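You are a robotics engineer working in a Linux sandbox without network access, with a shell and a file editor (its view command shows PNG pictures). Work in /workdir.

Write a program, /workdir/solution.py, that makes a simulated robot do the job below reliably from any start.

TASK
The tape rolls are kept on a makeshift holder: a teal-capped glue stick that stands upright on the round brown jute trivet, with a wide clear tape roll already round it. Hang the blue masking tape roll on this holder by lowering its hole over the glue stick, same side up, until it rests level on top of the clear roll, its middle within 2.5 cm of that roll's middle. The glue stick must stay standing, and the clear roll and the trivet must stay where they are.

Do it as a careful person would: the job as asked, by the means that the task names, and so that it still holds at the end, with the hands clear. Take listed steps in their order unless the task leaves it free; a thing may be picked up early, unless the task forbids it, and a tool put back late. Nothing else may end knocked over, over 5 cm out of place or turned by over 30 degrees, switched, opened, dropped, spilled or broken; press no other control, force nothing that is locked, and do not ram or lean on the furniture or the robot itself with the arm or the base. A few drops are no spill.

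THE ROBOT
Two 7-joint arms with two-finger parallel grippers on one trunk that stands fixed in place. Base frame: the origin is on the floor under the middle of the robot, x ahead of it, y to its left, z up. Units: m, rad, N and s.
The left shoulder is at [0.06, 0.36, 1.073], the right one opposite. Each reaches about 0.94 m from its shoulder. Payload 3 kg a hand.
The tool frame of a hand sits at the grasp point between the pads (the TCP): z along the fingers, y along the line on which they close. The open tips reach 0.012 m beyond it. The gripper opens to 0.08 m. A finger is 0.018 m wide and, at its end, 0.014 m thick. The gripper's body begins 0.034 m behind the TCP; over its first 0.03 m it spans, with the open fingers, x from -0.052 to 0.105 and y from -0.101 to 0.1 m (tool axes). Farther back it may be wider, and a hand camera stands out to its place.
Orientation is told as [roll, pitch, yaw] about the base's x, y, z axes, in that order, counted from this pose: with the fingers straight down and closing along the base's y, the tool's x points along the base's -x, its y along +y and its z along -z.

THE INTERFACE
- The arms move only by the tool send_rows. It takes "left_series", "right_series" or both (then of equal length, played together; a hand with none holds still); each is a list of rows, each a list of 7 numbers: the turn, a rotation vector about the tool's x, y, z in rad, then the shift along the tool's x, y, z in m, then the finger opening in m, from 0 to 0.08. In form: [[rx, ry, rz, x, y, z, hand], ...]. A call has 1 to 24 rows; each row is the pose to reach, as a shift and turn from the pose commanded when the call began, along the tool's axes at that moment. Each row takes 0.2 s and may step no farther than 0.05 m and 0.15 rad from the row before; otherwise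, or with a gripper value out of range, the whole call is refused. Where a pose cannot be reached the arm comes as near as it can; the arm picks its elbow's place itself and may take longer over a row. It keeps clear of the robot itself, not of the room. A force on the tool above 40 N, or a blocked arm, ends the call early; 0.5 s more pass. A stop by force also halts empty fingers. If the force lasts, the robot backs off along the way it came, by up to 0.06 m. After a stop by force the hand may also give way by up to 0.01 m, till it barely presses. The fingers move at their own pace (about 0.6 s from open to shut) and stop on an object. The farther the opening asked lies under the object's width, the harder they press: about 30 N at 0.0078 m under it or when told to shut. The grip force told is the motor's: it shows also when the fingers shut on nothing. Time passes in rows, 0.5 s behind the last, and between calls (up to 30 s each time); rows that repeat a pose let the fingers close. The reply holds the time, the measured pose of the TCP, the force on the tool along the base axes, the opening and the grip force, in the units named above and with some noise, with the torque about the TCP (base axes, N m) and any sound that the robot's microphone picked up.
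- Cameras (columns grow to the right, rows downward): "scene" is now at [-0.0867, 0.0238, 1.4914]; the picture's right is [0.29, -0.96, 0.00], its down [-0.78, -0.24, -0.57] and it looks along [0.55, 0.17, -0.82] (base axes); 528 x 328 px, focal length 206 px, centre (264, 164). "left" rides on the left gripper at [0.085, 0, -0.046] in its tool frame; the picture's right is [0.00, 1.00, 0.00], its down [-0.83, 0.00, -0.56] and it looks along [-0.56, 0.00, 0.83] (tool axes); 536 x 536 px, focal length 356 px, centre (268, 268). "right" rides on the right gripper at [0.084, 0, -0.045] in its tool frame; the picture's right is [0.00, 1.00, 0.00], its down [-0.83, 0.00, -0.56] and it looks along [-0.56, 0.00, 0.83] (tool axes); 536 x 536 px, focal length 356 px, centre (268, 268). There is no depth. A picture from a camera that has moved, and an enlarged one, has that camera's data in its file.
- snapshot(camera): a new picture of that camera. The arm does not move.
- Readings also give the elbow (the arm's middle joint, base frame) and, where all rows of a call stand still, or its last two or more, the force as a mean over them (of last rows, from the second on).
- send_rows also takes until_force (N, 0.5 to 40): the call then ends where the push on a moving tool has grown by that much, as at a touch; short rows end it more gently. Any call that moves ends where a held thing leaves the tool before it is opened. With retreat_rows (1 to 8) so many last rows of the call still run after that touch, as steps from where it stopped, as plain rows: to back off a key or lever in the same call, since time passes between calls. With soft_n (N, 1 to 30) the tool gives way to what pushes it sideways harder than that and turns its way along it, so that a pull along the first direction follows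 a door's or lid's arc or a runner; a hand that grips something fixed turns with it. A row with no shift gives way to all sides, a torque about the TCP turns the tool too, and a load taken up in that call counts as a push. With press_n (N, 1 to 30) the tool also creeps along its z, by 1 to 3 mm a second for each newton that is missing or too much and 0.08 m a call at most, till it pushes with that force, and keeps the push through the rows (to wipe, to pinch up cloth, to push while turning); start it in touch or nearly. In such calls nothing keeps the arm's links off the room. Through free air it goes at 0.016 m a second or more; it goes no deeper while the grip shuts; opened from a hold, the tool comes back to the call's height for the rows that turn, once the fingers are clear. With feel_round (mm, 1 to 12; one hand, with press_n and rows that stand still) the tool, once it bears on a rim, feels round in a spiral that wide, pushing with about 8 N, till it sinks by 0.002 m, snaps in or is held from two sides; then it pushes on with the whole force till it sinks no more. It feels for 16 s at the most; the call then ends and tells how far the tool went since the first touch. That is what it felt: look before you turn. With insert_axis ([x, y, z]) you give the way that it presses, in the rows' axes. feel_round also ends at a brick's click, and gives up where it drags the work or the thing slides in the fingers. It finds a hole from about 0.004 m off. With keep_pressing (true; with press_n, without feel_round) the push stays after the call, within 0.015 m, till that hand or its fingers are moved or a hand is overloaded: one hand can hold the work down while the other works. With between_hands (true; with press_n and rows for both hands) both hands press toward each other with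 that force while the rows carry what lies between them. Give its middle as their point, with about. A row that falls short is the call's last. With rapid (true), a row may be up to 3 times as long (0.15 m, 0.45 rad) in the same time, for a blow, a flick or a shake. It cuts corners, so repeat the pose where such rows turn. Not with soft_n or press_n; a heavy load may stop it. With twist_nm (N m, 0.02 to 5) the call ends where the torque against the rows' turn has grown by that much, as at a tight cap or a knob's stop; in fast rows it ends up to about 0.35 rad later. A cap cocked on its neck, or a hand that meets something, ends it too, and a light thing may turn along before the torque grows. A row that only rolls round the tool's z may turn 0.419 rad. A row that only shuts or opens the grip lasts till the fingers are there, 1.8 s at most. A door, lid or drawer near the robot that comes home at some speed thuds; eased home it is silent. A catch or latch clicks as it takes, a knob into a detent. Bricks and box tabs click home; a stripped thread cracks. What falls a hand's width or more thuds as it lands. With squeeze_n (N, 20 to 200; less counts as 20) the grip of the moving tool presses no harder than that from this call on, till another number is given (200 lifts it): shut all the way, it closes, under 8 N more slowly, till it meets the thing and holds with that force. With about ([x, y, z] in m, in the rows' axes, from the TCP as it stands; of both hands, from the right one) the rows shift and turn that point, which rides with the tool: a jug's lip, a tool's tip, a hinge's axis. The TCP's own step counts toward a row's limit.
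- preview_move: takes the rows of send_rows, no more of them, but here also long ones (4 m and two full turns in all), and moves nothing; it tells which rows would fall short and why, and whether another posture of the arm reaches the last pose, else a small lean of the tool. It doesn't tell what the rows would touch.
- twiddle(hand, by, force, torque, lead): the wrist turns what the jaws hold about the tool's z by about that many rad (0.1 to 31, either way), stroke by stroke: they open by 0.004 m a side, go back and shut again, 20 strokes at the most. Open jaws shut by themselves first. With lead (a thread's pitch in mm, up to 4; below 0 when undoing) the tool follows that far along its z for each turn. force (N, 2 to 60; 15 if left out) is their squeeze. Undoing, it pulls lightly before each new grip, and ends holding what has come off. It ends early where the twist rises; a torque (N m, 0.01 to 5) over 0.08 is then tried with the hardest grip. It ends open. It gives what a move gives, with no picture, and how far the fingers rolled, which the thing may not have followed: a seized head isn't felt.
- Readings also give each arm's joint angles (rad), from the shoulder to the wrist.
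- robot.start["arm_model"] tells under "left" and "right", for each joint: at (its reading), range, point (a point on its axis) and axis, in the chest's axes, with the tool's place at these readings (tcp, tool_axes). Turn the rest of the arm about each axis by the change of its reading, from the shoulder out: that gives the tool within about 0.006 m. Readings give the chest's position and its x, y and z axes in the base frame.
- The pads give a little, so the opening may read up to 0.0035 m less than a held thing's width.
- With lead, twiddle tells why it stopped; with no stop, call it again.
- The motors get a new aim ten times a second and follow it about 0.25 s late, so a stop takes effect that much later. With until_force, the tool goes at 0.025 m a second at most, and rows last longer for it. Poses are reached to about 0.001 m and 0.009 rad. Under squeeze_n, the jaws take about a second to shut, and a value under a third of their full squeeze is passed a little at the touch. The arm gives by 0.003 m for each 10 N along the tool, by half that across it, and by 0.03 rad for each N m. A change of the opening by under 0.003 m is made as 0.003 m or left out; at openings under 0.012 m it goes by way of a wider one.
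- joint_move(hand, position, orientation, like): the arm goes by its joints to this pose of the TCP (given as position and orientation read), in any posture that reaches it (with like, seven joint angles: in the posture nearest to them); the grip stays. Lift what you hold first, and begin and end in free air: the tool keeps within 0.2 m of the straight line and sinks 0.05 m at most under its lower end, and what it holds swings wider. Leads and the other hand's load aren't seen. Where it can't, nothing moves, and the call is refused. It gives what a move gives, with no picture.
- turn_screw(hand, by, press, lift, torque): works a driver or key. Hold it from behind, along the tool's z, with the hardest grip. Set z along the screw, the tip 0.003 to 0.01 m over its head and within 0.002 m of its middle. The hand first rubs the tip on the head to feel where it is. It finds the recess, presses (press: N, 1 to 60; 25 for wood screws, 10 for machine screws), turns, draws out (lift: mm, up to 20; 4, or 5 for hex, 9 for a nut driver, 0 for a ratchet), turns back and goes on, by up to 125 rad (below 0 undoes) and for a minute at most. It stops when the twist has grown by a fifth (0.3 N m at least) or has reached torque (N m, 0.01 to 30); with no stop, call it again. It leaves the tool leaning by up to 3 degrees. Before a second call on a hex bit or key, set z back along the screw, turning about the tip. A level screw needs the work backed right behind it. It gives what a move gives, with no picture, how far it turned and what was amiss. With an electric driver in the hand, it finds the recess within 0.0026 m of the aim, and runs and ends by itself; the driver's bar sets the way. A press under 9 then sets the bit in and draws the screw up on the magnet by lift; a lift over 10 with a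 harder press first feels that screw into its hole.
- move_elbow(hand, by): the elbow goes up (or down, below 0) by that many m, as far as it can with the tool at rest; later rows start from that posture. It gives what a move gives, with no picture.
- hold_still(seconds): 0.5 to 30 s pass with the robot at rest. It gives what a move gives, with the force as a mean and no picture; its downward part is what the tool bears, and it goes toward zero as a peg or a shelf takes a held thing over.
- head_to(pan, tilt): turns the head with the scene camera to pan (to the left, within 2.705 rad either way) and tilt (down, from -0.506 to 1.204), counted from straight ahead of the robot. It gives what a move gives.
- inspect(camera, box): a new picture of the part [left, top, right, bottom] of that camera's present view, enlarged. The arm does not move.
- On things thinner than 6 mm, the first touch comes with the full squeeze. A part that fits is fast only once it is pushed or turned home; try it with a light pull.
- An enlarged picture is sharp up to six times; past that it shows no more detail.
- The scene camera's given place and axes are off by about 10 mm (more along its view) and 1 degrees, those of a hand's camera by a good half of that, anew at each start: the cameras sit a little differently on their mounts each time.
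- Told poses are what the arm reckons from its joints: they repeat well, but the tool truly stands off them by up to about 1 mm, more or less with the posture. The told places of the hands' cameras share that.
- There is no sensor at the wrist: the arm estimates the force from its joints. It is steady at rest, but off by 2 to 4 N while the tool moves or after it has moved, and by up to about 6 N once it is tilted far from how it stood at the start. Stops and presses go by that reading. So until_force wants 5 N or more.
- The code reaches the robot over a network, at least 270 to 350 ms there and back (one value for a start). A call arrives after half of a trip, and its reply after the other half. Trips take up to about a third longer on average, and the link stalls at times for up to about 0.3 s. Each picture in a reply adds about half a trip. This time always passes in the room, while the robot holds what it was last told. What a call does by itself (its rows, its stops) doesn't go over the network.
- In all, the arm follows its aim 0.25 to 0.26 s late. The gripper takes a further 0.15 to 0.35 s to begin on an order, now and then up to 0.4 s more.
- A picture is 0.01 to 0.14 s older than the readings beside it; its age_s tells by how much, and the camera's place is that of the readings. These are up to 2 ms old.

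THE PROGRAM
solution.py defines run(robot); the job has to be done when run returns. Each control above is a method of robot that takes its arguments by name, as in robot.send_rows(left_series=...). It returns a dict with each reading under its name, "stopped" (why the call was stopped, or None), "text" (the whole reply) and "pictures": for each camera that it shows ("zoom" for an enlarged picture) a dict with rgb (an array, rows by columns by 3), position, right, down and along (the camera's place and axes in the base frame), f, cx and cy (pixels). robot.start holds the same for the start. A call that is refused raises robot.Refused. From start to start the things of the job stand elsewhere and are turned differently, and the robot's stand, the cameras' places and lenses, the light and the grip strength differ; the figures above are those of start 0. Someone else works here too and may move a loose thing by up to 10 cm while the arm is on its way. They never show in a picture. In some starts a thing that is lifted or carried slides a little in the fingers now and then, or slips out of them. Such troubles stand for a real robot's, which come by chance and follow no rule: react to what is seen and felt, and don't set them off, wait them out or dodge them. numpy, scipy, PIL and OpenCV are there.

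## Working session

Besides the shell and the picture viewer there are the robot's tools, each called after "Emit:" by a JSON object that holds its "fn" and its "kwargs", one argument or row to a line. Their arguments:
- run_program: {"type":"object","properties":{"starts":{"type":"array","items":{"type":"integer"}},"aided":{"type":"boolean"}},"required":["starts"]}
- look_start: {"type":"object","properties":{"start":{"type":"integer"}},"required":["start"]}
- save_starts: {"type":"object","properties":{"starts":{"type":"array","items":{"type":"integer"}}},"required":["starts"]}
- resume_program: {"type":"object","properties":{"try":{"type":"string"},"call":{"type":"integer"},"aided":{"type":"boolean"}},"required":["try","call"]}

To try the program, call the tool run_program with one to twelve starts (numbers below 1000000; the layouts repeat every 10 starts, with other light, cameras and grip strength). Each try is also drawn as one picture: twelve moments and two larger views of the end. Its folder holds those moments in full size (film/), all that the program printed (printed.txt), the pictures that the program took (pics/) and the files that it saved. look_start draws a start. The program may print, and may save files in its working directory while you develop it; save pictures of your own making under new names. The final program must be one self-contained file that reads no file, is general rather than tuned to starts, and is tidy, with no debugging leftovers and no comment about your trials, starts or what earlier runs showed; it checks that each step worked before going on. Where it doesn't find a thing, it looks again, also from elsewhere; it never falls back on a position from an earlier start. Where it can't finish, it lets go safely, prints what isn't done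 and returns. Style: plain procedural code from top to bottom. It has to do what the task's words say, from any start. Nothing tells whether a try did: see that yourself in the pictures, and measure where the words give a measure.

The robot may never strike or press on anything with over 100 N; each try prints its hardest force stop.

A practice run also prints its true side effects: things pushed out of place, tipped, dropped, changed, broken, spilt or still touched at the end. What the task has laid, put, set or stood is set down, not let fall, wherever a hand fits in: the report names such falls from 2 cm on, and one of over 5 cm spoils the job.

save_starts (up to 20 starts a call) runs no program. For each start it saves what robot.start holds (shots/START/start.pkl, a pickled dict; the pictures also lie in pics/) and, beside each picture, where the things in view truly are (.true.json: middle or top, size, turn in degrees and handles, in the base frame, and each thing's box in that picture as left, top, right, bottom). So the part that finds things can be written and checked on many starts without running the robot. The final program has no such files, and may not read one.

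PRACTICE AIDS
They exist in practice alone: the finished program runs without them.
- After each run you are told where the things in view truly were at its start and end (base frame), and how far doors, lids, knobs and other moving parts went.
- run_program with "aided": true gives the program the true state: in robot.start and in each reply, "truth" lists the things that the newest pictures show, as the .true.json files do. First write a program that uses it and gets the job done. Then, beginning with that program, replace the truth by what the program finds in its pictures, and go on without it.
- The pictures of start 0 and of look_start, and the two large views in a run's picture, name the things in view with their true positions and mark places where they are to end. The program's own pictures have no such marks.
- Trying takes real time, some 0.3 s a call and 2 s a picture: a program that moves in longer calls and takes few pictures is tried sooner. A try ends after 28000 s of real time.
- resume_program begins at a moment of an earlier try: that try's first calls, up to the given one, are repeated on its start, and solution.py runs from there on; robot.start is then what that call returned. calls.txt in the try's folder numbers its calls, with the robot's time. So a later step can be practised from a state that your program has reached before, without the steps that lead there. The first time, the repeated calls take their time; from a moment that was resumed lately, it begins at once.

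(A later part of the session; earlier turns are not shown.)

View /tmp/z.png

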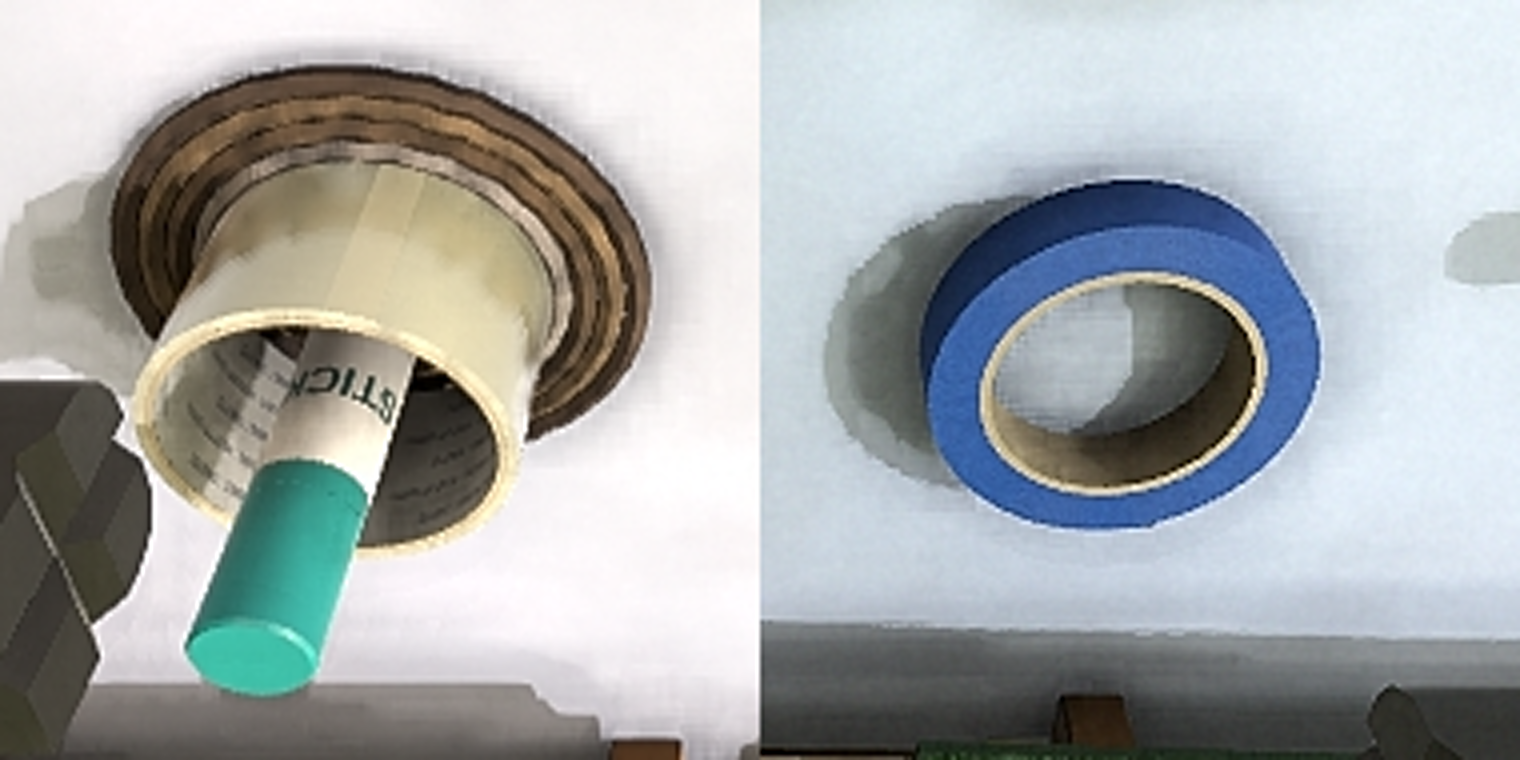

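```bash
mkdir -p /workdir/dev && cd /workdir/dev && cat > kin.py <<'EOF'
import pickle, numpy as np
from scipy.spatial.transform import Rotation as Rot
from scipy.optimize import least_squares
d=pickle.load(open('/workdir/shots/0/start.pkl','rb'))
CH=np.array(d['chest position'])
def fk(hand,q):
    m=d['arm_model'][hand]
    R=np.eye(3); t=np.zeros(3)
    for a,p,q0,qi in zip(m['axis'],m['point'],m['at'],q):
        a=np.array(a)/np.linalg.norm(a); p=np.array(p)
        Ri=Rot.from_rotvec(a*(qi-q0)).as_matrix()
        t=t+R@(p-Ri@p); R=R@Ri
    return R@np.array(m['tcp'])+t+CH, R@np.array(m['tool_axes']).T
def ik(hand,p,R,q0):
    m=d['arm_model'][hand]; rg=np.array(m['range'])
    def f(q):
        pp,RR=fk(hand,q)
        return np.r_[pp-p,0.3*Rot.from_matrix(RR@R.T).as_rotvec(),0.0005*(q-q0)]
    r=least_squares(f,np.clip(q0,rg[:,0]+.01,rg[:,1]-.01),bounds=(rg[:,0],rg[:,1]))
    return r.x,np.linalg.norm(r.fun[:6])
def tool(az,lean):
    # camera on the far side; fingers lean away along azimuth az
    u=np.array([np.cos(az),np.sin(az),0]); up=np.array([0,0,1.])
    z=-up*np.cos(lean)+u*np.sin(lean); x=u*np.cos(lean)+up*np.sin(lean)
    return np.column_stack([x,np.cross(z,x),z])
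if __name__=='__main__':
    S=np.array([.06,-.36])
    for name,c,zs in [('H1',(.83,.05),(.838,.91)),('H0',(.78,.1),(.838,.91)),('H3',(.73,.05),(.838,.91)),('H83_15',(.83,.15),(.838,.91)),('R1',(.882,-.151),(.785,.91)),('R8',(.667,-.102),(.785,))]:
        c=np.array(c); az0=np.arctan2(*(c-S)[::-1])
        for lean in (0,15,20,25,30,35,40):
          out=[]
          for daz in (0,20,40):
            az=az0+np.radians(daz)
            R=tool(az,np.radians(lean))
            side=np.array([np.sin(az),-np.cos(az)])*(-1)   # grip on the left wall
            g=c+0.047*side
            for z in zs[:1]:
                q,e=ik('right',np.r_[g,z],R,np.array([.4,.7,0,1.2,0,1.5,-3.1]))
                out.append('e%.3f q4 %.2f q7 %.2f'%(e,q[3],q[6]))
          print(name,lean,' | '.join(out))
EOF
python3 kin.py
```

```text
H1 0 e0.056 q4 0.47 q7 -3.09 | e0.042 q4 0.47 q7 -3.44 | e0.031 q4 0.47 q7 -3.65
H1 15 e0.016 q4 0.47 q7 -3.08 | e0.003 q4 0.47 q7 -3.47 | e0.000 q4 0.55 q7 -3.65
H1 20 e0.004 q4 0.47 q7 -3.08 | e0.000 q4 0.79 q7 -3.49 | e0.000 q4 0.81 q7 -3.65
H1 25 e0.000 q4 0.76 q7 -3.06 | e0.000 q4 0.95 q7 -3.51 | e0.000 q4 0.94 q7 -3.65
H1 30 e0.000 q4 0.92 q7 -3.05 | e0.000 q4 1.06 q7 -3.53 | e0.000 q4 1.02 q7 -3.65
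H1 35 e0.000 q4 1.02 q7 -3.03 | e0.000 q4 1.13 q7 -3.55 | e0.000 q4 1.08 q7 -3.65
H1 40 e0.000 q4 1.08 q7 -3.02 | e0.000 q4 1.19 q7 -3.56 | e0.000 q4 1.12 q7 -3.65
H0 0 e0.041 q4 0.47 q7 -3.09 | e0.027 q4 0.47 q7 -3.44 | e0.016 q4 0.47 q7 -3.65
H0 15 e0.000 q4 0.48 q7 -3.08 | e0.000 q4 0.86 q7 -3.45 | e0.000 q4 0.92 q7 -3.65
H0 20 e0.000 q4 0.86 q7 -3.05 | e0.000 q4 1.02 q7 -3.47 | e0.000 q4 1.04 q7 -3.65
H0 25 e0.000 q4 1.00 q7 -3.04 | e0.000 q4 1.13 q7 -3.48 | e0.000 q4 1.12 q7 -3.65
H0 30 e0.000 q4 1.10 q7 -3.03 | e0.000 q4 1.21 q7 -3.50 | e0.000 q4 1.18 q7 -3.65
H0 35 e0.000 q4 1.18 q7 -3.01 | e0.000 q4 1.27 q7 -3.52 | e0.000 q4 1.23 q7 -3.65
H0 40 e0.000 q4 1.22 q7 -3.01 | e0.000 q4 1.31 q7 -3.51 | e0.000 q4 1.26 q7 -3.65
H3 0 e0.000 q4 0.94 q7 -3.07 | e0.000 q4 1.11 q7 -3.39 | e0.000 q4 1.22 q7 -3.65
H3 15 e0.000 q4 1.35 q7 -3.04 | e0.000 q4 1.44 q7 -3.42 | e0.000 q4 1.47 q7 -3.65
H3 20 e0.000 q4 1.43 q7 -3.02 | e0.000 q4 1.51 q7 -3.43 | e0.000 q4 1.52 q7 -3.65
H3 25 e0.000 q4 1.50 q7 -3.01 | e0.000 q4 1.58 q7 -3.44 | e0.000 q4 1.57 q7 -3.65
H3 30 e0.000 q4 1.56 q7 -3.01 | e0.000 q4 1.63 q7 -3.44 | e0.000 q4 1.61 q7 -3.65
H3 35 e0.000 q4 1.60 q7 -3.02 | e0.000 q4 1.66 q7 -3.42 | e0.000 q4 1.64 q7 -3.65
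H3 40 e0.000 q4 1.63 q7 -3.05 | e0.000 q4 1.69 q7 -3.39 | e0.000 q4 1.66 q7 -3.65
H83_15 0 e0.099 q4 0.47 q7 -3.09 | e0.085 q4 0.47 q7 -3.44 | e0.074 q4 0.47 q7 -3.65
H83_15 15 e0.061 q4 0.47 q7 -3.08 | e0.048 q4 0.47 q7 -3.47 | e0.044 q4 0.47 q7 -3.65
H83_15 20 e0.050 q4 0.47 q7 -3.08 | e0.037 q4 0.47 q7 -3.49 | e0.036 q4 0.51 q7 -3.65
H83_15 25 e0.040 q4 0.47 q7 -3.08 | e0.027 q4 0.47 q7 -3.51 | e0.029 q4 0.57 q7 -3.65
H83_15 30 e0.031 q4 0.47 q7 -3.07 | e0.018 q4 0.47 q7 -3.54 | e0.024 q4 0.63 q7 -3.65
H83_15 35 e0.023 q4 0.47 q7 -3.07 | e0.011 q4 0.47 q7 -3.58 | e0.022 q4 0.71 q7 -3.65
H83_15 40 e0.017 q4 0.47 q7 -3.06 | e0.004 q4 0.47 q7 -3.62 | e0.022 q4 0.79 q7 -3.65
R1 0 e0.039 q4 0.47 q7 -3.09 | e0.025 q4 0.47 q7 -3.44 | e0.014 q4 0.47 q7 -3.65
R1 15 e0.000 q4 0.48 q7 -3.08 | e0.000 q4 0.86 q7 -3.48 | e0.000 q4 0.92 q7 -3.65
R1 20 e0.000 q4 0.84 q7 -3.08 | e0.000 q4 1.01 q7 -3.51 | e0.000 q4 1.03 q7 -3.65
R1 25 e0.000 q4 0.98 q7 -3.07 | e0.000 q4 1.11 q7 -3.53 | e0.000 q4 1.10 q7 -3.65
R1 30 e0.000 q4 1.07 q7 -3.07 | e0.000 q4 1.18 q7 -3.55 | e0.000 q4 1.15 q7 -3.65
R1 35 e0.000 q4 1.13 q7 -3.06 | e0.000 q4 1.24 q7 -3.56 | e0.000 q4 1.19 q7 -3.65
R1 40 e0.000 q4 1.17 q7 -3.06 | e0.000 q4 1.27 q7 -3.55 | e0.000 q4 1.21 q7 -3.65
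R8 0 e0.000 q4 1.74 q7 -3.06 | e0.000 q4 1.82 q7 -3.35 | e0.000 q4 1.88 q7 -3.65
R8 15 e0.000 q4 1.94 q7 -3.04 | e0.000 q4 2.00 q7 -3.38 | e0.000 q4 2.02 q7 -3.65
R8 20 e0.000 q4 1.99 q7 -3.04 | e0.000 q4 2.04 q7 -3.36 | e0.000 q4 2.05 q7 -3.64
R8 25 e0.000 q4 2.03 q7 -3.05 | e0.000 q4 2.08 q7 -3.33 | e0.000 q4 2.08 q7 -3.64
R8 30 e0.000 q4 2.06 q7 -3.08 | e0.000 q4 2.10 q7 -3.29 | e0.000 q4 2.10 q7 -3.65
R8 35 e0.000 q4 2.08 q7 -3.10 | e0.000 q4 2.11 q7 -3.25 | e0.000 q4 2.10 q7 -3.61
R8 40 e0.000 q4 2.09 q7 -3.11 | e0.000 q4 2.12 q7 -3.24 | e0.000 q4 2.10 q7 -3.58
```

```bash
cd /workdir && cat > dev/lib.py <<'EOF'
import pickle
import numpy as np
from scipy.spatial.transform import Rotation as Rot
R0=np.diag([-1.,1,-1]); UP=np.array([0,0,1.])
LOG=[]
def pose(r,hand):
    return np.array(r[hand+'_position'],float), Rot.from_euler('xyz',r[hand+'_orientation']).as_matrix()@R0
def rpy(R): return Rot.from_matrix(R@R0).as_euler('xyz')
def tool(az,lean):
    u=np.array([np.cos(az),np.sin(az),0])
    z=-UP*np.cos(lean)+u*np.sin(lean); x=u*np.cos(lean)+UP*np.sin(lean)
    return np.column_stack([x,np.cross(z,x),z])
def log(tag,r,text=True):
    LOG.append((tag,r)); pickle.dump(LOG,open('log.pkl','wb'))
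    print('==',tag,'stopped',r['stopped'],'pics',list(r.get('pictures',{})))
    if text: print(r['text'])
    return r
def move(robot,r,hand,p,R,w,step=0.03,**kw):
    while True:
        p0,Rc=pose(r,hand)
        d=Rc.T@(np.array(p)-p0); rv=Rot.from_matrix(Rc.T@R).as_rotvec()
        n=max(1,int(np.ceil(max(np.linalg.norm(d)/step,np.linalg.norm(rv)/0.13))))
        rows=[[*map(float,rv*k/n),*map(float,d*k/n),w] for k in range(1,min(n,24)+1)]
        r=robot.send_rows(**{hand+'_series':rows},**kw)
        if n<=24 or r['stopped']: return r
EOF
cat dev/lib.py > solution.py; cat >> solution.py <<'EOF'
def run(robot):
    r=robot.start
    r=log('r',move(robot,r,'right',[0.55,-0.12,1.02],R0,0.018))
    # left camera looks level towards -y
    along=np.array([0,-1,-0.0]); down=np.array([0,0,-1.]); right=np.cross(down,along)
    Ct=np.array([[0,1,0],[-.829,0,-.559],[-.559,0,.829]]).T
    for flip in (-1,):
        C=np.column_stack([right*flip,down*flip,along]); R=C@Ct.T
        p=np.array([0.55,0.17,1.04])-R@np.array([.085,0,-.046])
        print(p,rpy(R))
        r=log('l',robot.joint_move(hand='left',position=p.tolist(),orientation=rpy(R).tolist()))
    log('snap',robot.snapshot(camera='left'))
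    log('zoom',robot.inspect(camera='left',box=[168,168,368,368]))
    Rz=Rot.from_euler('z',np.pi/2).as_matrix()
    r=log('r90',move(robot,r,'right',[0.55,-0.12,1.02],Rz@R0,0.018))
    log('zoom',robot.inspect(camera='left',box=[118,118,418,418]),False)
    log('zoom',robot.inspect(camera='left',box=[208,218,328,338]),False)
    r=log('r90',move(robot,r,'right',[0.55,-0.12,1.02],Rz@R0,0.05),False)
    r=robot.hold_still(seconds=1)
    log('zoom',robot.inspect(camera='left',box=[198,208,338,348]),False)
EOF
```

```text
(no output)
```

Emit:
{"fn": "run_program", "kwargs": {
  "starts": [0],
  "aided": true
}}

```text
start 0: the program ran to its end; ended at 16 s after 10 calls; force stops 0; side effects: none; picture: runs/002_start0/film.png
truly, at the start (base frame, m): masking tape middle [0.762, -0.107, 0.772], turned 154.0 degrees; wide tape roll middle [0.78, 0.1, 0.79], turned -90.0 degrees; glue stick cap middle [0.78, 0.1, 0.849], turned -90.0 degrees; glue stick middle [0.78, 0.1, 0.808], turned -90.0 degrees; round jute trivet middle [0.78, 0.1, 0.763], turned -90.0 degrees
truly, at the end (base frame, m): masking tape middle [0.762, -0.107, 0.772], turned 154.0 degrees; wide tape roll middle [0.78, 0.1, 0.79], turned -90.0 degrees; glue stick cap middle [0.78, 0.1, 0.849], turned -90.0 degrees; glue stick middle [0.78, 0.1, 0.808], turned -90.0 degrees; round jute trivet middle [0.78, 0.1, 0.763], turned -90.0 degrees
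042, 0.3412, 1.396]
right_position: [0.55, -0.1196, 1.0203]
right_orientation: [-0.004, 0.003, -0.002]
right_ft_force: [1.1, 0.7, 0.3]
right_torque: [-0.02, 0.11, 0.03]
right_gripper_width: 0.0179
right_grasp_force: 0.1
right_joint angles: [0.216, 0.054, 0.243, 2.14, -0.017, 0.955, 0.469]
right_elbow: [0.1509, -0.3201, 1.3842]
right joints allow a turn about the tool's z of: [1.571, -4.014]
chest position: [-0.0003, -0.0001, 1.0731]
chest axes: [[1.0, 0.0001, 0.0002], [-0.0001, 1.0, 0.0001], [-0.0002, -0.0001, 1.0]]
head pan, tilt: [0.298, 0.958]
[0.55     0.084351 1.084751] [ 0.         -0.97752331 -1.57079633]
== l stopped None pics []
time: 5.9
left_position: [0.5497, 0.0839, 1.0851]
left_orientation: [-0.002, -0.977, -1.567]
left_ft_force: [-2.0, -1.8, 2.2]
left_torque: [0.24, -0.07, 0.32]
left_gripper_width: 0.08
left_grasp_force: 0.0
left_joint angles: [0.323, -0.04, -0.026, 2.243, 1.201, 1.014, -2.004]
left_elbow: [0.127, 0.3399, 1.3918]
right_position: [0.5502, -0.1201, 1.02]
right_orientation: [-0.002, 0.003, -0.002]
right_ft_force: [1.5, 1.3, 0.0]
right_torque: [-0.07, 0.19, 0.02]
right_gripper_width: 0.0179
right_grasp_force: 0.1
right_joint angles: [0.216, 0.052, 0.243, 2.143, -0.016, 0.951, 0.468]
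right_elbow: [0.1499, -0.32, 1.3838]
chest position: [-0.0001, 0.0, 1.0731]
chest axes: [[1.0, 0.0, 0.0], [0.0, 1.0, 0.0], [0.0, 0.0, 1.0]]
head pan, tilt: [0.298, 0.958]
== snap stopped None pics ['left']
taken
== zoom stopped None pics ['zoom']
2.68 times; it has an f, cx and cy of its own
== r90 stopped None pics []
time: 10.4
left_position: [0.5499, 0.0841, 1.0849]
left_orientation: [-0.003, -0.977, -1.565]
left_ft_force: [-2.1, -0.9, 2.3]
left_torque: [0.12, -0.08, 0.3]
left_gripper_width: 0.08
left_grasp_force: 0.1
left_joint angles: [0.323, -0.038, -0.026, 2.243, 1.201, 1.016, -2.004]
left_elbow: [0.127, 0.3399, 1.3918]
right_position: [0.5504, -0.12, 1.0202]
right_orientation: [0.0, -0.004, 1.574]
right_ft_force: [2.5, 0.1, 0.2]
right_torque: [0.04, 0.26, 0.01]
right_gripper_width: 0.0179
right_grasp_force: 0.0
right_joint angles: [0.18, 0.051, 0.276, 2.147, -0.012, 0.944, -1.11]
right_elbow: [0.15, -0.3211, 1.3851]
right joints allow a turn about the tool's z of: [3.142, -2.443]
chest position: [-0.0001, 0.0, 1.0731]
chest axes: [[1.0, 0.0, 0.0], [0.0, 1.0, 0.0], [0.0, 0.0, 1.0]]
head pan, tilt: [0.298, 0.958]
== zoom stopped None pics ['zoom']
== zoom stopped None pics ['zoom']
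== r90 stopped None pics []
== zoom stopped None pics ['zoom']
```

```bash
cd /workdir; ls -R runs/002_start0 | head -50; cat runs/002_start0/calls.txt
```

```text
runs/002_start0:
calls.txt
film
film.png
log.pkl
pics
printed.txt
solution.py

runs/002_start0/film:
00_0s.png
01_0s.png
02_6s.png
03_6s.png
04_6s.png
05_6s.png
06_11s.png
07_11s.png
08_11s.png
09_11s.png
10_16s.png
11_16s.png

runs/002_start0/pics:
000_left.json
000_left.png
000_right.json
000_right.png
000_scene.json
000_scene.png
004_left.json
004_left.png
005_zoom.json
005_zoom.png
007_zoom.json
007_zoom.png
008_zoom.json
008_zoom.png
012_zoom.json
012_zoom.png
1 1.7 s send_rows
2 5.9 s joint_move
3 6.3 s snapshot
4 6.8 s inspect
5 10.4 s send_rows
6 10.8 s inspect
7 11.3 s inspect
8 13.0 s send_rows
9 14.9 s hold_still
10 15.2 s inspect
```

```bash
cd /workdir/runs/002_start0/pics; python3 -c "
import cv2, numpy as np
ims=[cv2.imread(f) for f in ['005_zoom.png','007_zoom.png','008_zoom.png','012_zoom.png']]
print([i.shape for i in ims])
ims=[cv2.rotate(cv2.resize(i,(700,700)),cv2.ROTATE_180) for i in ims]
cv2.imwrite('/tmp/z.png',np.vstack([np.hstack(ims[:2]),np.hstack(ims[2:])]))"; cat 008_zoom.json
```

```text
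[(536, 536, 3), (536, 536, 3), (536, 536, 3), (536, 536, 3)]
{"position": [0.5496, 0.1695, 1.0408], "right": [1.0, 0.0032, -0.0026], "down": [0.0026, 0.0038, 1.0], "along": [0.0032, -1.0, 0.0038], "f": 1590.5, "cx": 268.0, "cy": 223.3, "age_s": 0.089}
```

View /tmp/z.png

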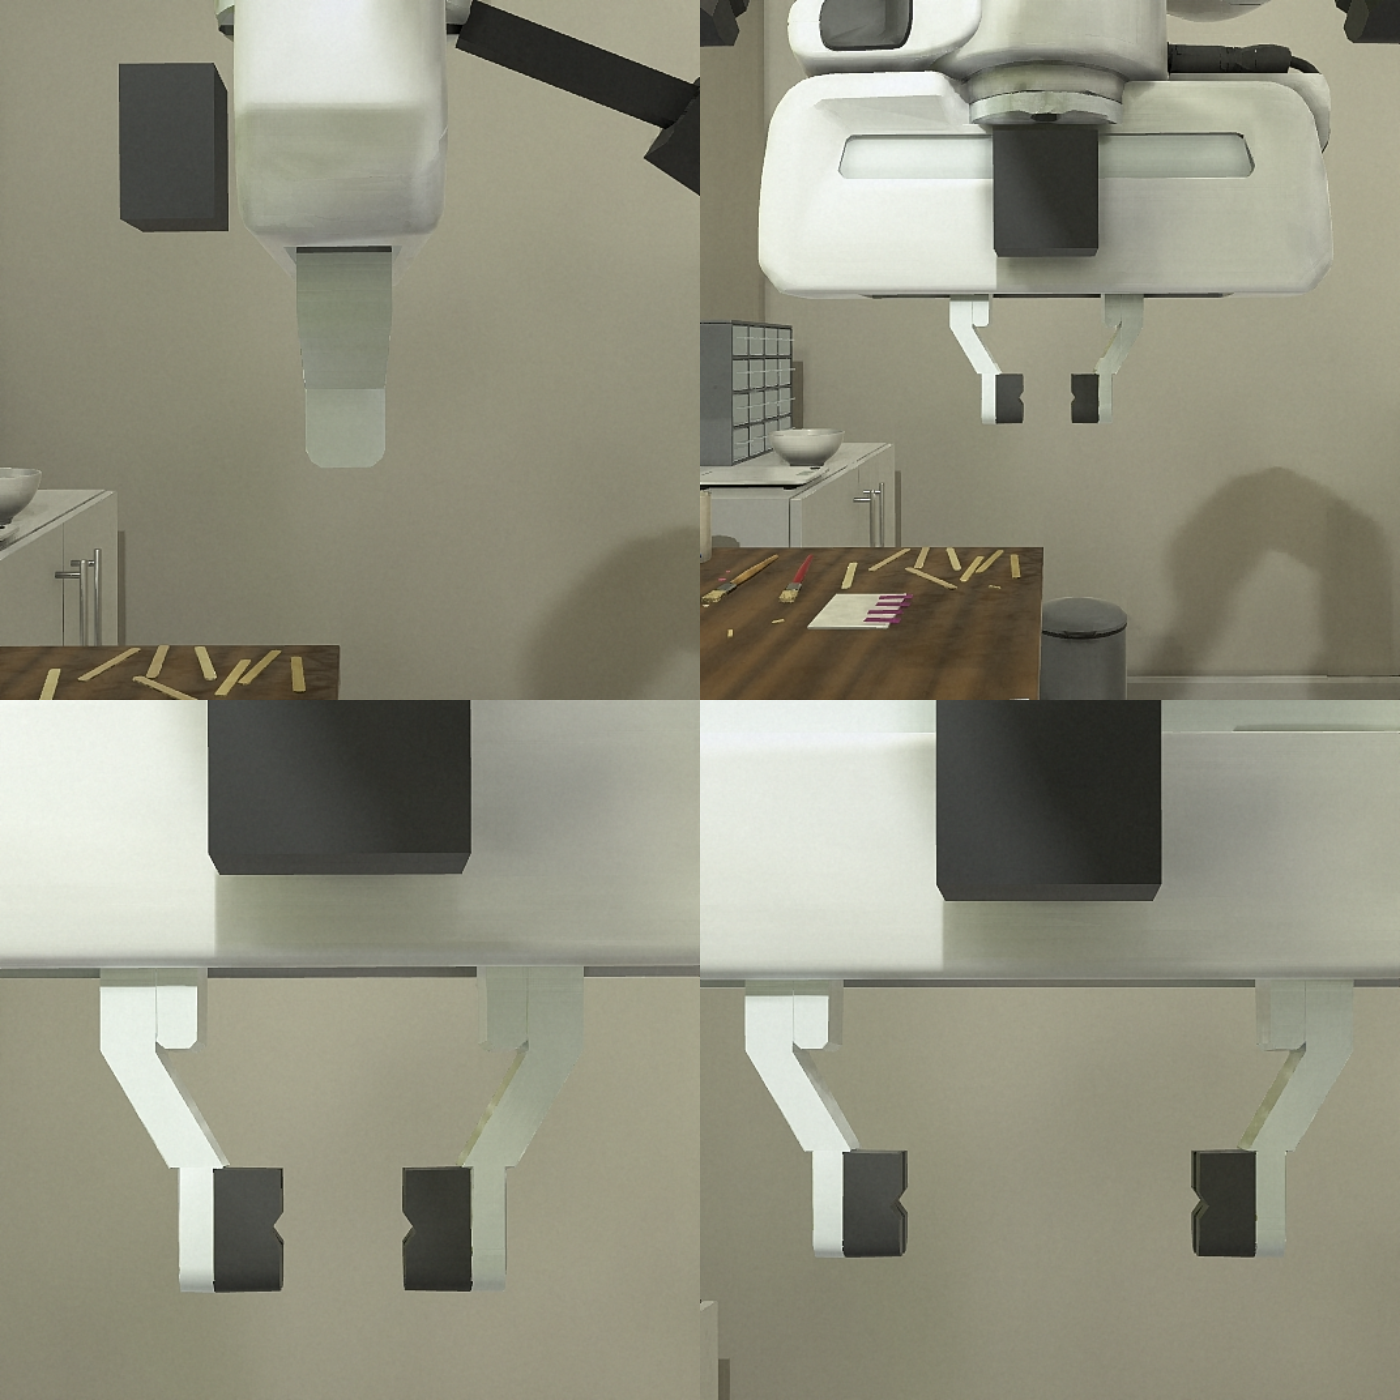

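```bash
cd /workdir/dev && cat > clr.py <<'EOF'
import numpy as np
from kin import *
# finger outer surface (convex hull), tool coordinates relative to pad centre
def finger():
    P=[]
    for z in np.linspace(0.012,-0.034,47):
        th=np.interp(-z,[-0.012,0.023,0.034],[0.0145,0.026,0.026]); w=np.interp(-z,[0.006,0.023],[0.009,0.0105])
        for x in np.linspace(-w,w,9): P.append((x,th,z-0.003))
    return np.array(P)
F=finger()
for lean in (0,25,35,40,45,50):
    a=np.radians(lean); t=F[:,0]*np.cos(a)+F[:,2]*np.sin(a); h=F[:,0]*np.sin(a)-F[:,2]*np.cos(a)-0.007
    half=0.009*(np.cos(a)+np.sin(a)); rad=np.sqrt(.038**2-half**2)-F[:,1]
    m=h<0.026+0.003
    out=[]
    for off in (0,0.005,0.007):
        best=max((np.min(np.hypot(rad[m]+off*np.cos(b)-0.003,t[m]-off*np.sin(b)))-0.0125,np.degrees(b)) for b in np.radians(np.arange(0,90,5)))
        out.append('off %.0f: %.1f mm @%.0f'%(off*1e3,best[0]*1e3,best[1]))
    print(lean,'(jaws opened 3 mm a side)',out)
S=np.array([.06,-.36])
for name,c,zs in [('H1',(.83,.05),(.83,.91)),('H0',(.78,.1),(.83,.91)),('H3',(.73,.05),(.83,.91)),('H83_10',(.83,.1),(.83,.91)),('R1',(.882,-.151),(.78,.91)),('R8',(.667,-.102),(.78,.91)),('near',(.6,-.2),(.78,.91)),('nearer',(.56,-.26),(.78,.91))]:
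    c=np.array(c); az0=np.arctan2(*(c-S)[::-1])
    for daz in (0,-15):
        az=az0+np.radians(daz); R=tool(az,np.radians(45)); g=c+0.047*np.array([np.sin(az),-np.cos(az)])
        print(name,daz,*['| e%.3f %s'%(e,np.round(q,2)) for q,e in (ik('right',np.r_[g,z],R,np.array([.4,.7,0,1.2,0,.5,-3.0])) for z in zs)])
EOF
python3 clr.py
```

```text
0 (jaws opened 3 mm a side) ['off 0: -4.6 mm @85', 'off 5: 0.4 mm @0', 'off 7: 2.4 mm @0']
25 (jaws opened 3 mm a side) ['off 0: -5.3 mm @85', 'off 5: -0.3 mm @10', 'off 7: 1.7 mm @10']
35 (jaws opened 3 mm a side) ['off 0: -3.3 mm @85', 'off 5: 1.7 mm @35', 'off 7: 3.7 mm @35']
40 (jaws opened 3 mm a side) ['off 0: -2.3 mm @85', 'off 5: 2.7 mm @30', 'off 7: 4.7 mm @30']
45 (jaws opened 3 mm a side) ['off 0: -1.5 mm @85', 'off 5: 3.5 mm @25', 'off 7: 5.5 mm @25']
50 (jaws opened 3 mm a side) ['off 0: -0.8 mm @85', 'off 5: 4.2 mm @25', 'off 7: 6.2 mm @25']
H1 0 | e0.000 [ 0.36  1.21  0.1   1.1  -0.09  0.06 -3.18] | e0.000 [ 0.36  1.03  0.1   1.22 -0.08  0.12 -3.18]
H1 -15 | e0.000 [ 0.64  1.18 -0.31  1.19  0.03  0.05 -2.76] | e0.000 [ 0.64  1.   -0.29  1.29 -0.02  0.12 -2.77]
H0 0 | e0.000 [ 0.43  1.14  0.1   1.24 -0.12 -0.01 -3.15] | e0.000 [ 0.42  0.96  0.11  1.34 -0.1   0.06 -3.16]
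H0 -15 | e0.000 [ 0.75  1.12 -0.32  1.32  0.06 -0.02 -2.79] | e0.000 [ 0.75  0.94 -0.31  1.41 -0.01  0.06 -2.77]
H3 0 | e0.000 [ 0.41  0.94  0.07  1.64 -0.15 -0.22 -3.11] | e0.000 [ 0.38  0.76  0.1   1.72 -0.14 -0.12 -3.12]
H3 -15 | e0.000 [ 0.79  0.94 -0.31  1.69  0.19 -0.21 -2.93] | e0.000 [ 0.82  0.77 -0.36  1.77  0.1  -0.11 -2.88]
H83_10 0 | e0.000 [ 0.43  1.35  0.1   0.83 -0.06  0.19 -3.21] | e0.000 [ 0.42  1.14  0.1   1.   -0.06  0.22 -3.2 ]
H83_10 -15 | e0.000 [ 0.64  1.28 -0.28  0.97 -0.04  0.15 -2.72] | e0.000 [ 0.64  1.09 -0.25  1.1  -0.07  0.21 -2.74]
R1 0 | e0.000 [ 0.12  1.24  0.09  1.18 -0.1  -0.06 -3.17] | e0.000 [ 0.12  0.94  0.1   1.38 -0.06  0.04 -3.2 ]
R1 -15 | e0.000 [ 0.44  1.23 -0.33  1.26  0.13 -0.06 -2.82] | e0.000 [ 0.45  0.93 -0.32  1.45  0.05  0.04 -2.82]
R8 0 | e0.000 [ 0.3   0.84 -0.01  2.08 -0.16 -0.57 -3.08] | e0.000 [ 0.24  0.5   0.04  2.23 -0.21 -0.37 -3.05]
R8 -15 | e0.000 [ 0.57  0.84 -0.17  2.12  0.25 -0.57 -3.04] | e0.000 [-0.18  0.48  0.46  2.01 -2.06  0.23 -1.16]
near 0 | e0.035 [-0.09  0.69  0.27  2.38  0.   -0.58 -3.38] | e0.000 [ 0.19  0.33 -0.06  2.55 -0.25 -0.54 -3.02]
near -15 | e0.033 [ 0.8   0.75 -0.53  2.42  0.   -0.58 -2.63] | e0.000 [-0.54  0.28  0.67  2.3  -2.34  0.26 -0.85]
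nearer 0 | e0.053 [-0.32  0.61  0.37  2.53  0.   -0.58 -3.44] | e0.005 [-0.44  0.27  0.52  2.72 -0.   -0.58 -3.33]
nearer -15 | e0.051 [ 0.83  0.69 -0.61  2.57  0.   -0.58 -2.6 ] | e0.000 [-0.27  0.11  0.32  2.42 -2.59  0.2  -0.48]
```

```bash
cd /workdir && cat > dev/lib.py <<'EOF'
import pickle
import numpy as np
from scipy.spatial.transform import Rotation as Rot
R0=np.diag([-1.,1,-1]); UP=np.array([0,0,1.])
LOG=[]
def axes(a): return Rot.from_euler('xyz',a).as_matrix()@R0
def pose(r,hand):
    a=np.array(r[hand+'_orientation'],float)
    mid=np.radians(80 if hand=='right' else -80)
    a[2]=(a[2]-mid+np.pi)%(2*np.pi)-np.pi+mid
    return np.array(r[hand+'_position'],float),a
def rows_to(r,hand,p,a,w,step=0.035):
    p0,a0=pose(r,hand); Rc=axes(a0); p=np.array(p,float); a=np.array(a,float)
    n=max(1,int(np.ceil(max(np.linalg.norm(p-p0)/step,np.abs(a-a0).sum()/0.14))))
    return [[*map(float,Rot.from_matrix(Rc.T@axes(a0+(a-a0)*k/n)).as_rotvec()),*map(float,Rc.T@(p-p0)*k/n),w] for k in range(1,n+1)]
def move(robot,r,hand,p,a,w,step=0.035,**kw):
    for _ in range(4):
        rows=rows_to(r,hand,p,a,w,step)
        r=robot.send_rows(**{hand+'_series':rows[:24]},**kw)
        if len(rows)<=24 or r['stopped']: break
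    pp,aa=pose(r,hand)
    print('move',hand,'t',r['time'],'err',np.round(pp-p,4),np.round(aa-a,3),'stop',r['stopped'],'w',r[hand+'_gripper_width'],r[hand+'_grasp_force'],'F',r[hand+'_ft_force'],'q',r[hand+'_joint angles'])
    extra=[l for l in r['text'].split('\n') if not l.startswith(('time','left_','right_','chest','head','right joints','left joints'))]
    if extra: print('   extra',extra)
    return r
def things(r):
    t=r.get('truth'); 
    if isinstance(t,dict): t=t['things']
    return {x['name']:x for x in t}
def snap(robot,r,cam,tag):
    s=robot.snapshot(camera=cam)
    LOG.append((tag,cam,s['pictures'][cam],{k:v for k,v in r.items() if k not in('pictures','truth')},s.get('truth')))
    pickle.dump(LOG,open('log.pkl','wb'))
    T=things(s)
    if 'masking tape' in T: print('   ',tag,cam,T['masking tape']['centre'],T['masking tape'].get('tilt'))
    return T
EOF
cat dev/lib.py > solution.py; cat >> solution.py <<'EOF'
LEAN=np.radians(45); SH=np.array([.06,-.36,0])
def work(c):
    az=np.arctan2(*(c-SH)[1::-1])-np.radians(8)
    return np.array([0,LEAN,az+np.pi]),np.array([np.cos(az),np.sin(az),0]),np.array([np.sin(az),-np.cos(az),0])
def run(robot):
    r=robot.start; T=things(r)
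    B=np.array(T['masking tape']['centre']); H=np.array(T['wide tape roll']['centre']); H[2]=0.76; B[2]=0.785
    r=move(robot,r,'left',H+[-0.10,0.26,0.22],[0,-0.42,-1.2],0.08)
    T=snap(robot,r,'left','obs')
    M=(B+H)/2; M[2]=0.76
    r=move(robot,r,'right',M+[-0.10,0,0.24],[0,0,0],0.08); T=snap(robot,r,'right','v1')
    r=move(robot,r,'right',M+[-0.05,-0.08,0.24],[0,0,1.57],0.08); T=snap(robot,r,'right','v2')
    a,u,s=work(M)
    r=move(robot,r,'right',M-0.09*u+[0,0,0.2],a,0.08); T=snap(robot,r,'right','v3')
    for attempt in range(3):
        for k in range(4):
            B=np.array(T['masking tape']['centre']); B[2]=0.785
            a,u,s=work(B); G=B+0.047*s-0.007*UP-0.003*axes(a)[:,2]
            r=move(robot,r,'right',G-0.03*u-0.03*s+0.11*UP,a,0.045); T=snap(robot,r,'right','over')
            if np.linalg.norm(np.array(T['masking tape']['centre'])[:2]-B[:2])>0.004: continue
            r=move(robot,r,'right',G+0.04*UP,a,0.045); T=snap(robot,r,'right','pre')
            if np.linalg.norm(np.array(T['masking tape']['centre'])[:2]-B[:2])>0.004: continue
            r=move(robot,r,'right',G,a,0.045,step=0.01,until_force=8); T=snap(robot,r,'right','down')
            if np.linalg.norm(np.array(T['masking tape']['centre'])[:2]-B[:2])<0.004: break
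        r=robot.send_rows(right_series=[[0,0,0,0,0,0,0.0]]*2)
        print('grip',r['right_gripper_width'],r['right_grasp_force'])
        T=snap(robot,r,'right','shut')
        r=move(robot,r,'right',G+0.125*UP,a,0.0,step=0.02); T=snap(robot,r,'right','lift'); snap(robot,r,'left','lift')
        if r['right_gripper_width']<0.01: 
            r=move(robot,r,'right',M-0.09*u+[0,0,0.2],a,0.08); T=snap(robot,r,'right','lost'); continue
        a,u,s=work(H); off=0.007*(0.9*s-0.43*u)
        P=H+off+0.047*s+(0.078-0.007)*UP-0.003*axes(a)[:,2]
        r=move(robot,r,'right',P+0.072*UP,a,0.0,step=0.02); snap(robot,r,'right','hover'); T=snap(robot,r,'left','hover')
        if r['right_gripper_width']<0.01: 
            r=move(robot,r,'right',M-0.09*u+[0,0,0.2],a,0.08); T=snap(robot,r,'right','lost'); continue
        d=(H+off-np.array(T['masking tape']['centre']))*[1,1,0]; print('corr',d); P=P+d
        r=move(robot,r,'right',P+0.072*UP,a,0.0,step=0.02)
        r=move(robot,r,'right',P+0.02*UP,a,0.0,step=0.01); snap(robot,r,'right','low'); T=snap(robot,r,'left','low')
        r=move(robot,r,'right',P-0.006*UP,a,0.0,step=0.003,until_force=5); snap(robot,r,'right','touch'); T=snap(robot,r,'left','touch')
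        w=r['right_gripper_width']+0.008
        r=robot.send_rows(right_series=[[0,0,0,0,0,0,w]]*2); print('open',r['right_gripper_width']); snap(robot,r,'left','open')
        p,a=pose(r,'right')
        r=move(robot,r,'right',p+0.07*UP,a,w,step=0.01)
        r=move(robot,r,'right',H-0.06*u+0.02*s+0.2*UP,a,0.08); snap(robot,r,'right','end'); snap(robot,r,'left','end')
        break
EOF
```

```text
(no output)
```

Emit:
{"fn": "run_program", "kwargs": {
  "starts": [0],
  "aided": true
}}

```text
start 0: the program ran to its end; ended at 48 s after 35 calls; force stops 0; side effects: none; picture: runs/003_start0/film.png
truly, at the start (base frame, m): masking tape middle [0.762, -0.107, 0.772], turned 154.0 degrees; wide tape roll middle [0.78, 0.1, 0.79], turned -90.0 degrees; glue stick cap middle [0.78, 0.1, 0.849], turned -90.0 degrees; glue stick middle [0.78, 0.1, 0.808], turned -90.0 degrees; round jute trivet middle [0.78, 0.1, 0.763], turned -90.0 degrees
truly, at the end (base frame, m): masking tape middle [0.781, 0.092, 0.825], turned 168.0 degrees; wide tape roll middle [0.78, 0.1, 0.79], turned -90.0 degrees; glue stick cap middle [0.78, 0.1, 0.849], turned -90.0 degrees; glue stick middle [0.78, 0.1, 0.808], turned -90.0 degrees; round jute trivet middle [0.78, 0.1, 0.763], turned -90.0 degrees; wood chip middle [0.96, -0.02, 0.838], turned -115.0 degrees; pen stand with a star middle [0.959, 0.342, 0.802], turned -114.0 degrees; green turf mat middle [1.078, 0.013, 0.833], turned -90.0 degrees; striped stick panel middle [1.095, 0.038, 0.93], turned -85.0 degrees; stick house frame middle [1.095, 0.038, 0.915], turned -85.0 degrees; craft stick middle [1.06, -0.114, 0.842], turned -132.0 degrees; square stick pot middle [1.024, 0.238,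 0.783], turned -133.0 degrees; braided stick pot middle [1.053, 0.393, 0.887], turned -90.0 degrees; skewer panel middle [1.097, 0.157, 0.84], turned -83.0 degrees; craft stick middle [1.085, -0.088, 0.838], turned -131.0 degrees; craft stick middle [1.052, -0.191, 0.838], turned -81.0 degrees
truly, parts that move: bead box lid turns from 0 (shut) to 150 (open) degrees: -0 at the start, -0 to -0 on the way, -0 at the end
-1.293]
    over right [0.762, -0.107, 0.772] 0
move right t 19.6 err [-0.0007 -0.0005  0.0006] [-0.005 -0.005 -0.006] stop None w 0.0449 0.0 F [2.5, -0.8, 1.0] q [-0.04, 0.878, 0.265, 1.552, -2.082, 0.103, -1.248]
    pre right [0.762, -0.107, 0.772] 0
move right t 22.6 err [-0.0004 -0.0004 -0.0001] [ 0.003 -0.    -0.001] stop None w 0.0449 0.0 F [2.6, -1.6, 1.5] q [-0.065, 0.976, 0.314, 1.496, -2.225, 0.155, -1.157]
    down right [0.762, -0.107, 0.772] 0
grip 0.0191 30.0
    shut right [0.761, -0.108, 0.773] 0
move right t 27.7 err [ 0.0001 -0.0006 -0.0001] [ 0.005 -0.     0.001] stop None w 0.0191 30.2 F [3.5, -1.4, 0.7] q [0.023, 0.686, 0.164, 1.682, -1.693, 0.04, -1.56]
    lift right [0.762, -0.108, 0.897] 0
    lift left [0.762, -0.108, 0.897] 0
move right t 32.0 err [-0.0009  0.0006  0.001 ] [-0.005  0.002 -0.001] stop None w 0.0187 29.8 F [3.0, -2.2, 0.7] q [0.141, 1.004, 0.438, 1.292, -1.23, 0.237, -2.21]
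    hover right [0.779, 0.092, 0.898] 0
    hover left [0.778, 0.093, 0.898] 0
corr [ 1.88260731e-03  1.88597667e-05 -0.00000000e+00]
move right t 34.1 err [ 0.0001 -0.0001 -0.0006] [-0.007  0.002 -0.003] stop None w 0.0187 30.0 F [3.4, -1.3, 0.4] q [0.14, 1.016, 0.443, 1.278, -1.223, 0.239, -2.225]
move right t 36.2 err [0.0002 0.0007 0.0008] [0.009 0.002 0.009] stop None w 0.0187 30.4 F [2.6, -0.3, 2.1] q [0.194, 1.107, 0.365, 1.204, -1.283, 0.192, -2.15]
    low right [0.781, 0.092, 0.846] 1
    low left [0.781, 0.092, 0.846] 1
move right t 40.0 err [-0.0004 -0.      0.0058] [-0.004  0.002  0.001] stop stopped in row 9 (right hand): the force on the tool changed by as much as was asked; the commanded pose now lies on the row's line, as far along as the tool got w 0.0187 30.6 F [2.3, -1.5, 2.6] q [0.19, 1.157, 0.372, 1.169, -1.33, 0.18, -2.115]
   extra ["stopped in row 9 (right hand): the force on the tool changed by as much as was asked; the commanded pose now lies on the row's line, as far along as the tool got"]
    touch right [0.781, 0.092, 0.825] 0
    touch left [0.781, 0.092, 0.826] 0
open 0.0269
    open left [0.781, 0.092, 0.825] 0
move right t 45.8 err [ 0.0002  0.0005 -0.0011] [ 0.    -0.001  0.   ] stop None w 0.0269 0.0 F [3.1, -1.2, 1.0] q [0.138, 1.019, 0.445, 1.276, -1.246, 0.248, -2.201]
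move right t 47.2 err [ 0.0006 -0.0007  0.0005] [ 0.008 -0.003  0.012] stop None w 0.0796 0.0 F [3.6, -2.2, 1.5] q [0.138, 0.74, 0.429, 1.574, -1.302, 0.236, -2.03]
    end right [0.781, 0.092, 0.825] 0
    end left [0.781, 0.092, 0.825] 0
```

View /workdir/runs/003_start0/film.png

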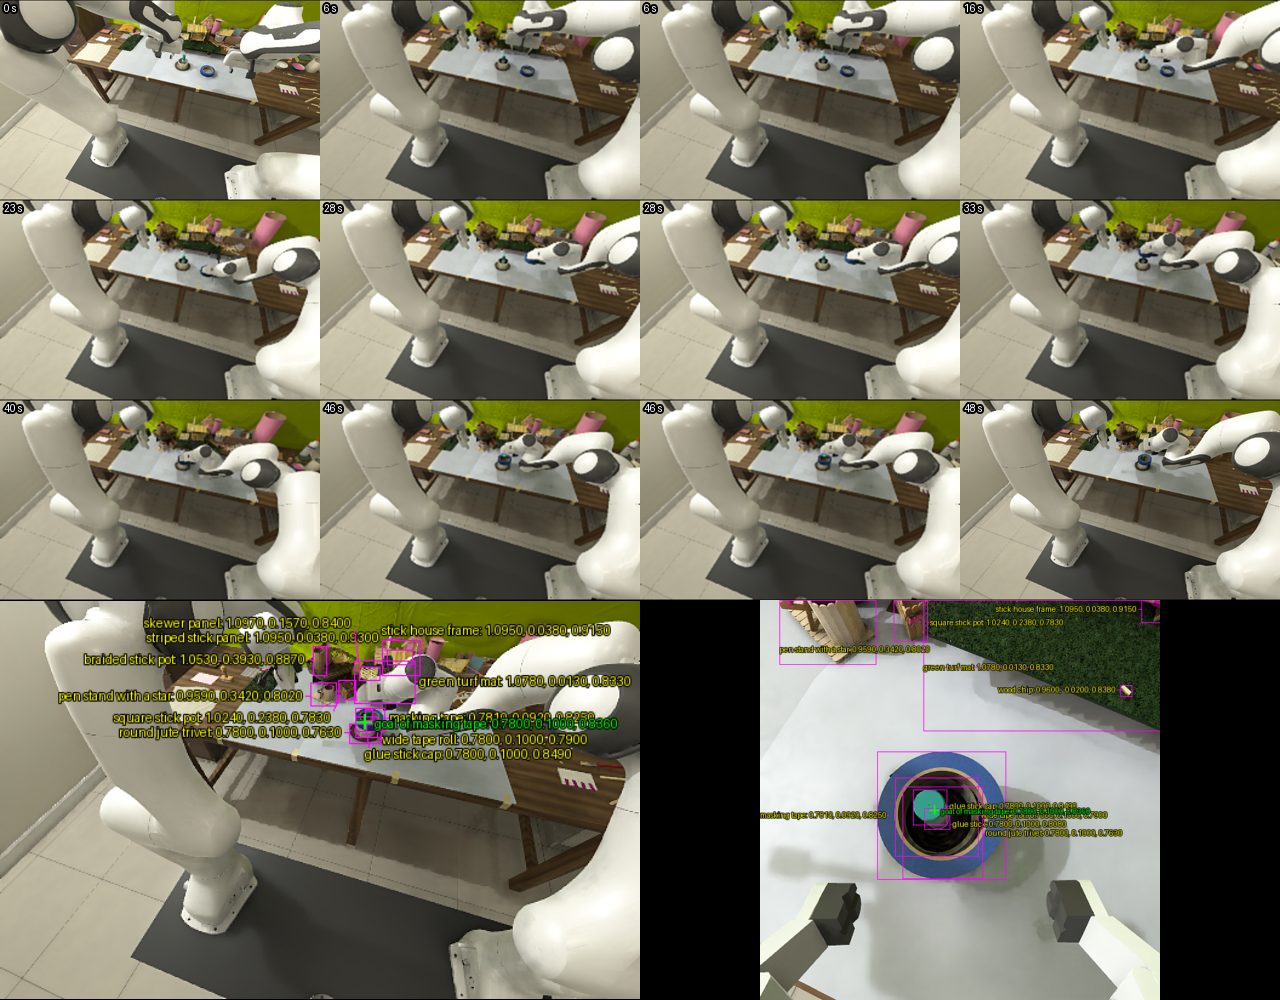

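```bash
cd /workdir; head -14 runs/003_start0/printed.txt; cat > dev/mont.py <<'EOF'
import sys,pickle,cv2,numpy as np
L=pickle.load(open(sys.argv[1]+'/log.pkl','rb')); S=int(sys.argv[2]) if len(sys.argv)>2 else 360
sel=sys.argv[3].split(',') if len(sys.argv)>3 else None
ims=[]
for i,e in enumerate(L):
    if sel and e[0] not in sel: continue
    im=cv2.resize(e[2]['rgb'],(S,S),interpolation=cv2.INTER_AREA)[:,:,::-1].copy(); cv2.putText(im,f'{i} {e[0]} {e[1]}',(4,16),0,0.55,(0,0,255),2); ims.append(im)
n=1500//S
while len(ims)%n: ims.append(np.zeros_like(ims[0]))
cv2.imwrite('/tmp/z.png',np.vstack([np.hstack(ims[i:i+n]) for i in range(0,len(ims),n)]))
EOF
python3 dev/mont.py runs/003_start0 300
```

```text
move left t 3.1 err [-0.0001 -0.0003 -0.0003] [-0.001  0.001 -0.006] stop None w 0.08 0.0 F [-1.7, -0.9, 1.6] q [-0.051, 0.274, -0.031, 1.991, 0.567, 0.836, -1.665]
    obs left [0.762, -0.107, 0.772] 0
move right t 6.3 err [0.0001 0.0005 0.0002] [-0.001  0.002  0.   ] stop None w 0.08 0.1 F [1.5, 1.3, 1.0] q [0.346, 0.572, 0.237, 1.449, -0.141, 1.138, 0.606]
    v1 right [0.762, -0.107, 0.772] 0
move right t 10.1 err [ 0.0002 -0.0001 -0.0004] [0.    0.002 0.003] stop None w 0.08 0.1 F [1.9, 0.7, -0.4] q [0.065, 0.635, 0.447, 1.398, -0.284, 1.171, -1.028]
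    v2 right [0.762, -0.107, 0.772] 0
move right t 15.5 err [-0.0002 -0.0002  0.0005] [-0.005  0.002 -0.004] stop None w 0.08 0.1 F [2.7, -1.4, 0.9] q [0.113, 0.494, 0.295, 1.874, -1.6, 0.131, -1.602]
    v3 right [0.762, -0.107, 0.772] 0
move right t 17.7 err [ 0.0001  0.0005 -0.0007] [0.003 0.004 0.003] stop None w 0.0449 0.1 F [1.9, -1.2, 1.7] q [-0.002, 0.658, 0.258, 1.751, -1.96, 0.12, -1.293]
    over right [0.762, -0.107, 0.772] 0
move right t 19.6 err [-0.0007 -0.0005  0.0006] [-0.005 -0.005 -0.006] stop None w 0.0449 0.0 F [2.5, -0.8, 1.0] q [-0.04, 0.878, 0.265, 1.552, -2.082, 0.103, -1.248]
    pre right [0.762, -0.107, 0.772] 0
move right t 22.6 err [-0.0004 -0.0004 -0.0001] [ 0.003 -0.    -0.001] stop None w 0.0449 0.0 F [2.6, -1.6, 1.5] q [-0.065, 0.976, 0.314, 1.496, -2.225, 0.155, -1.157]
    down right [0.762, -0.107, 0.772] 0
```

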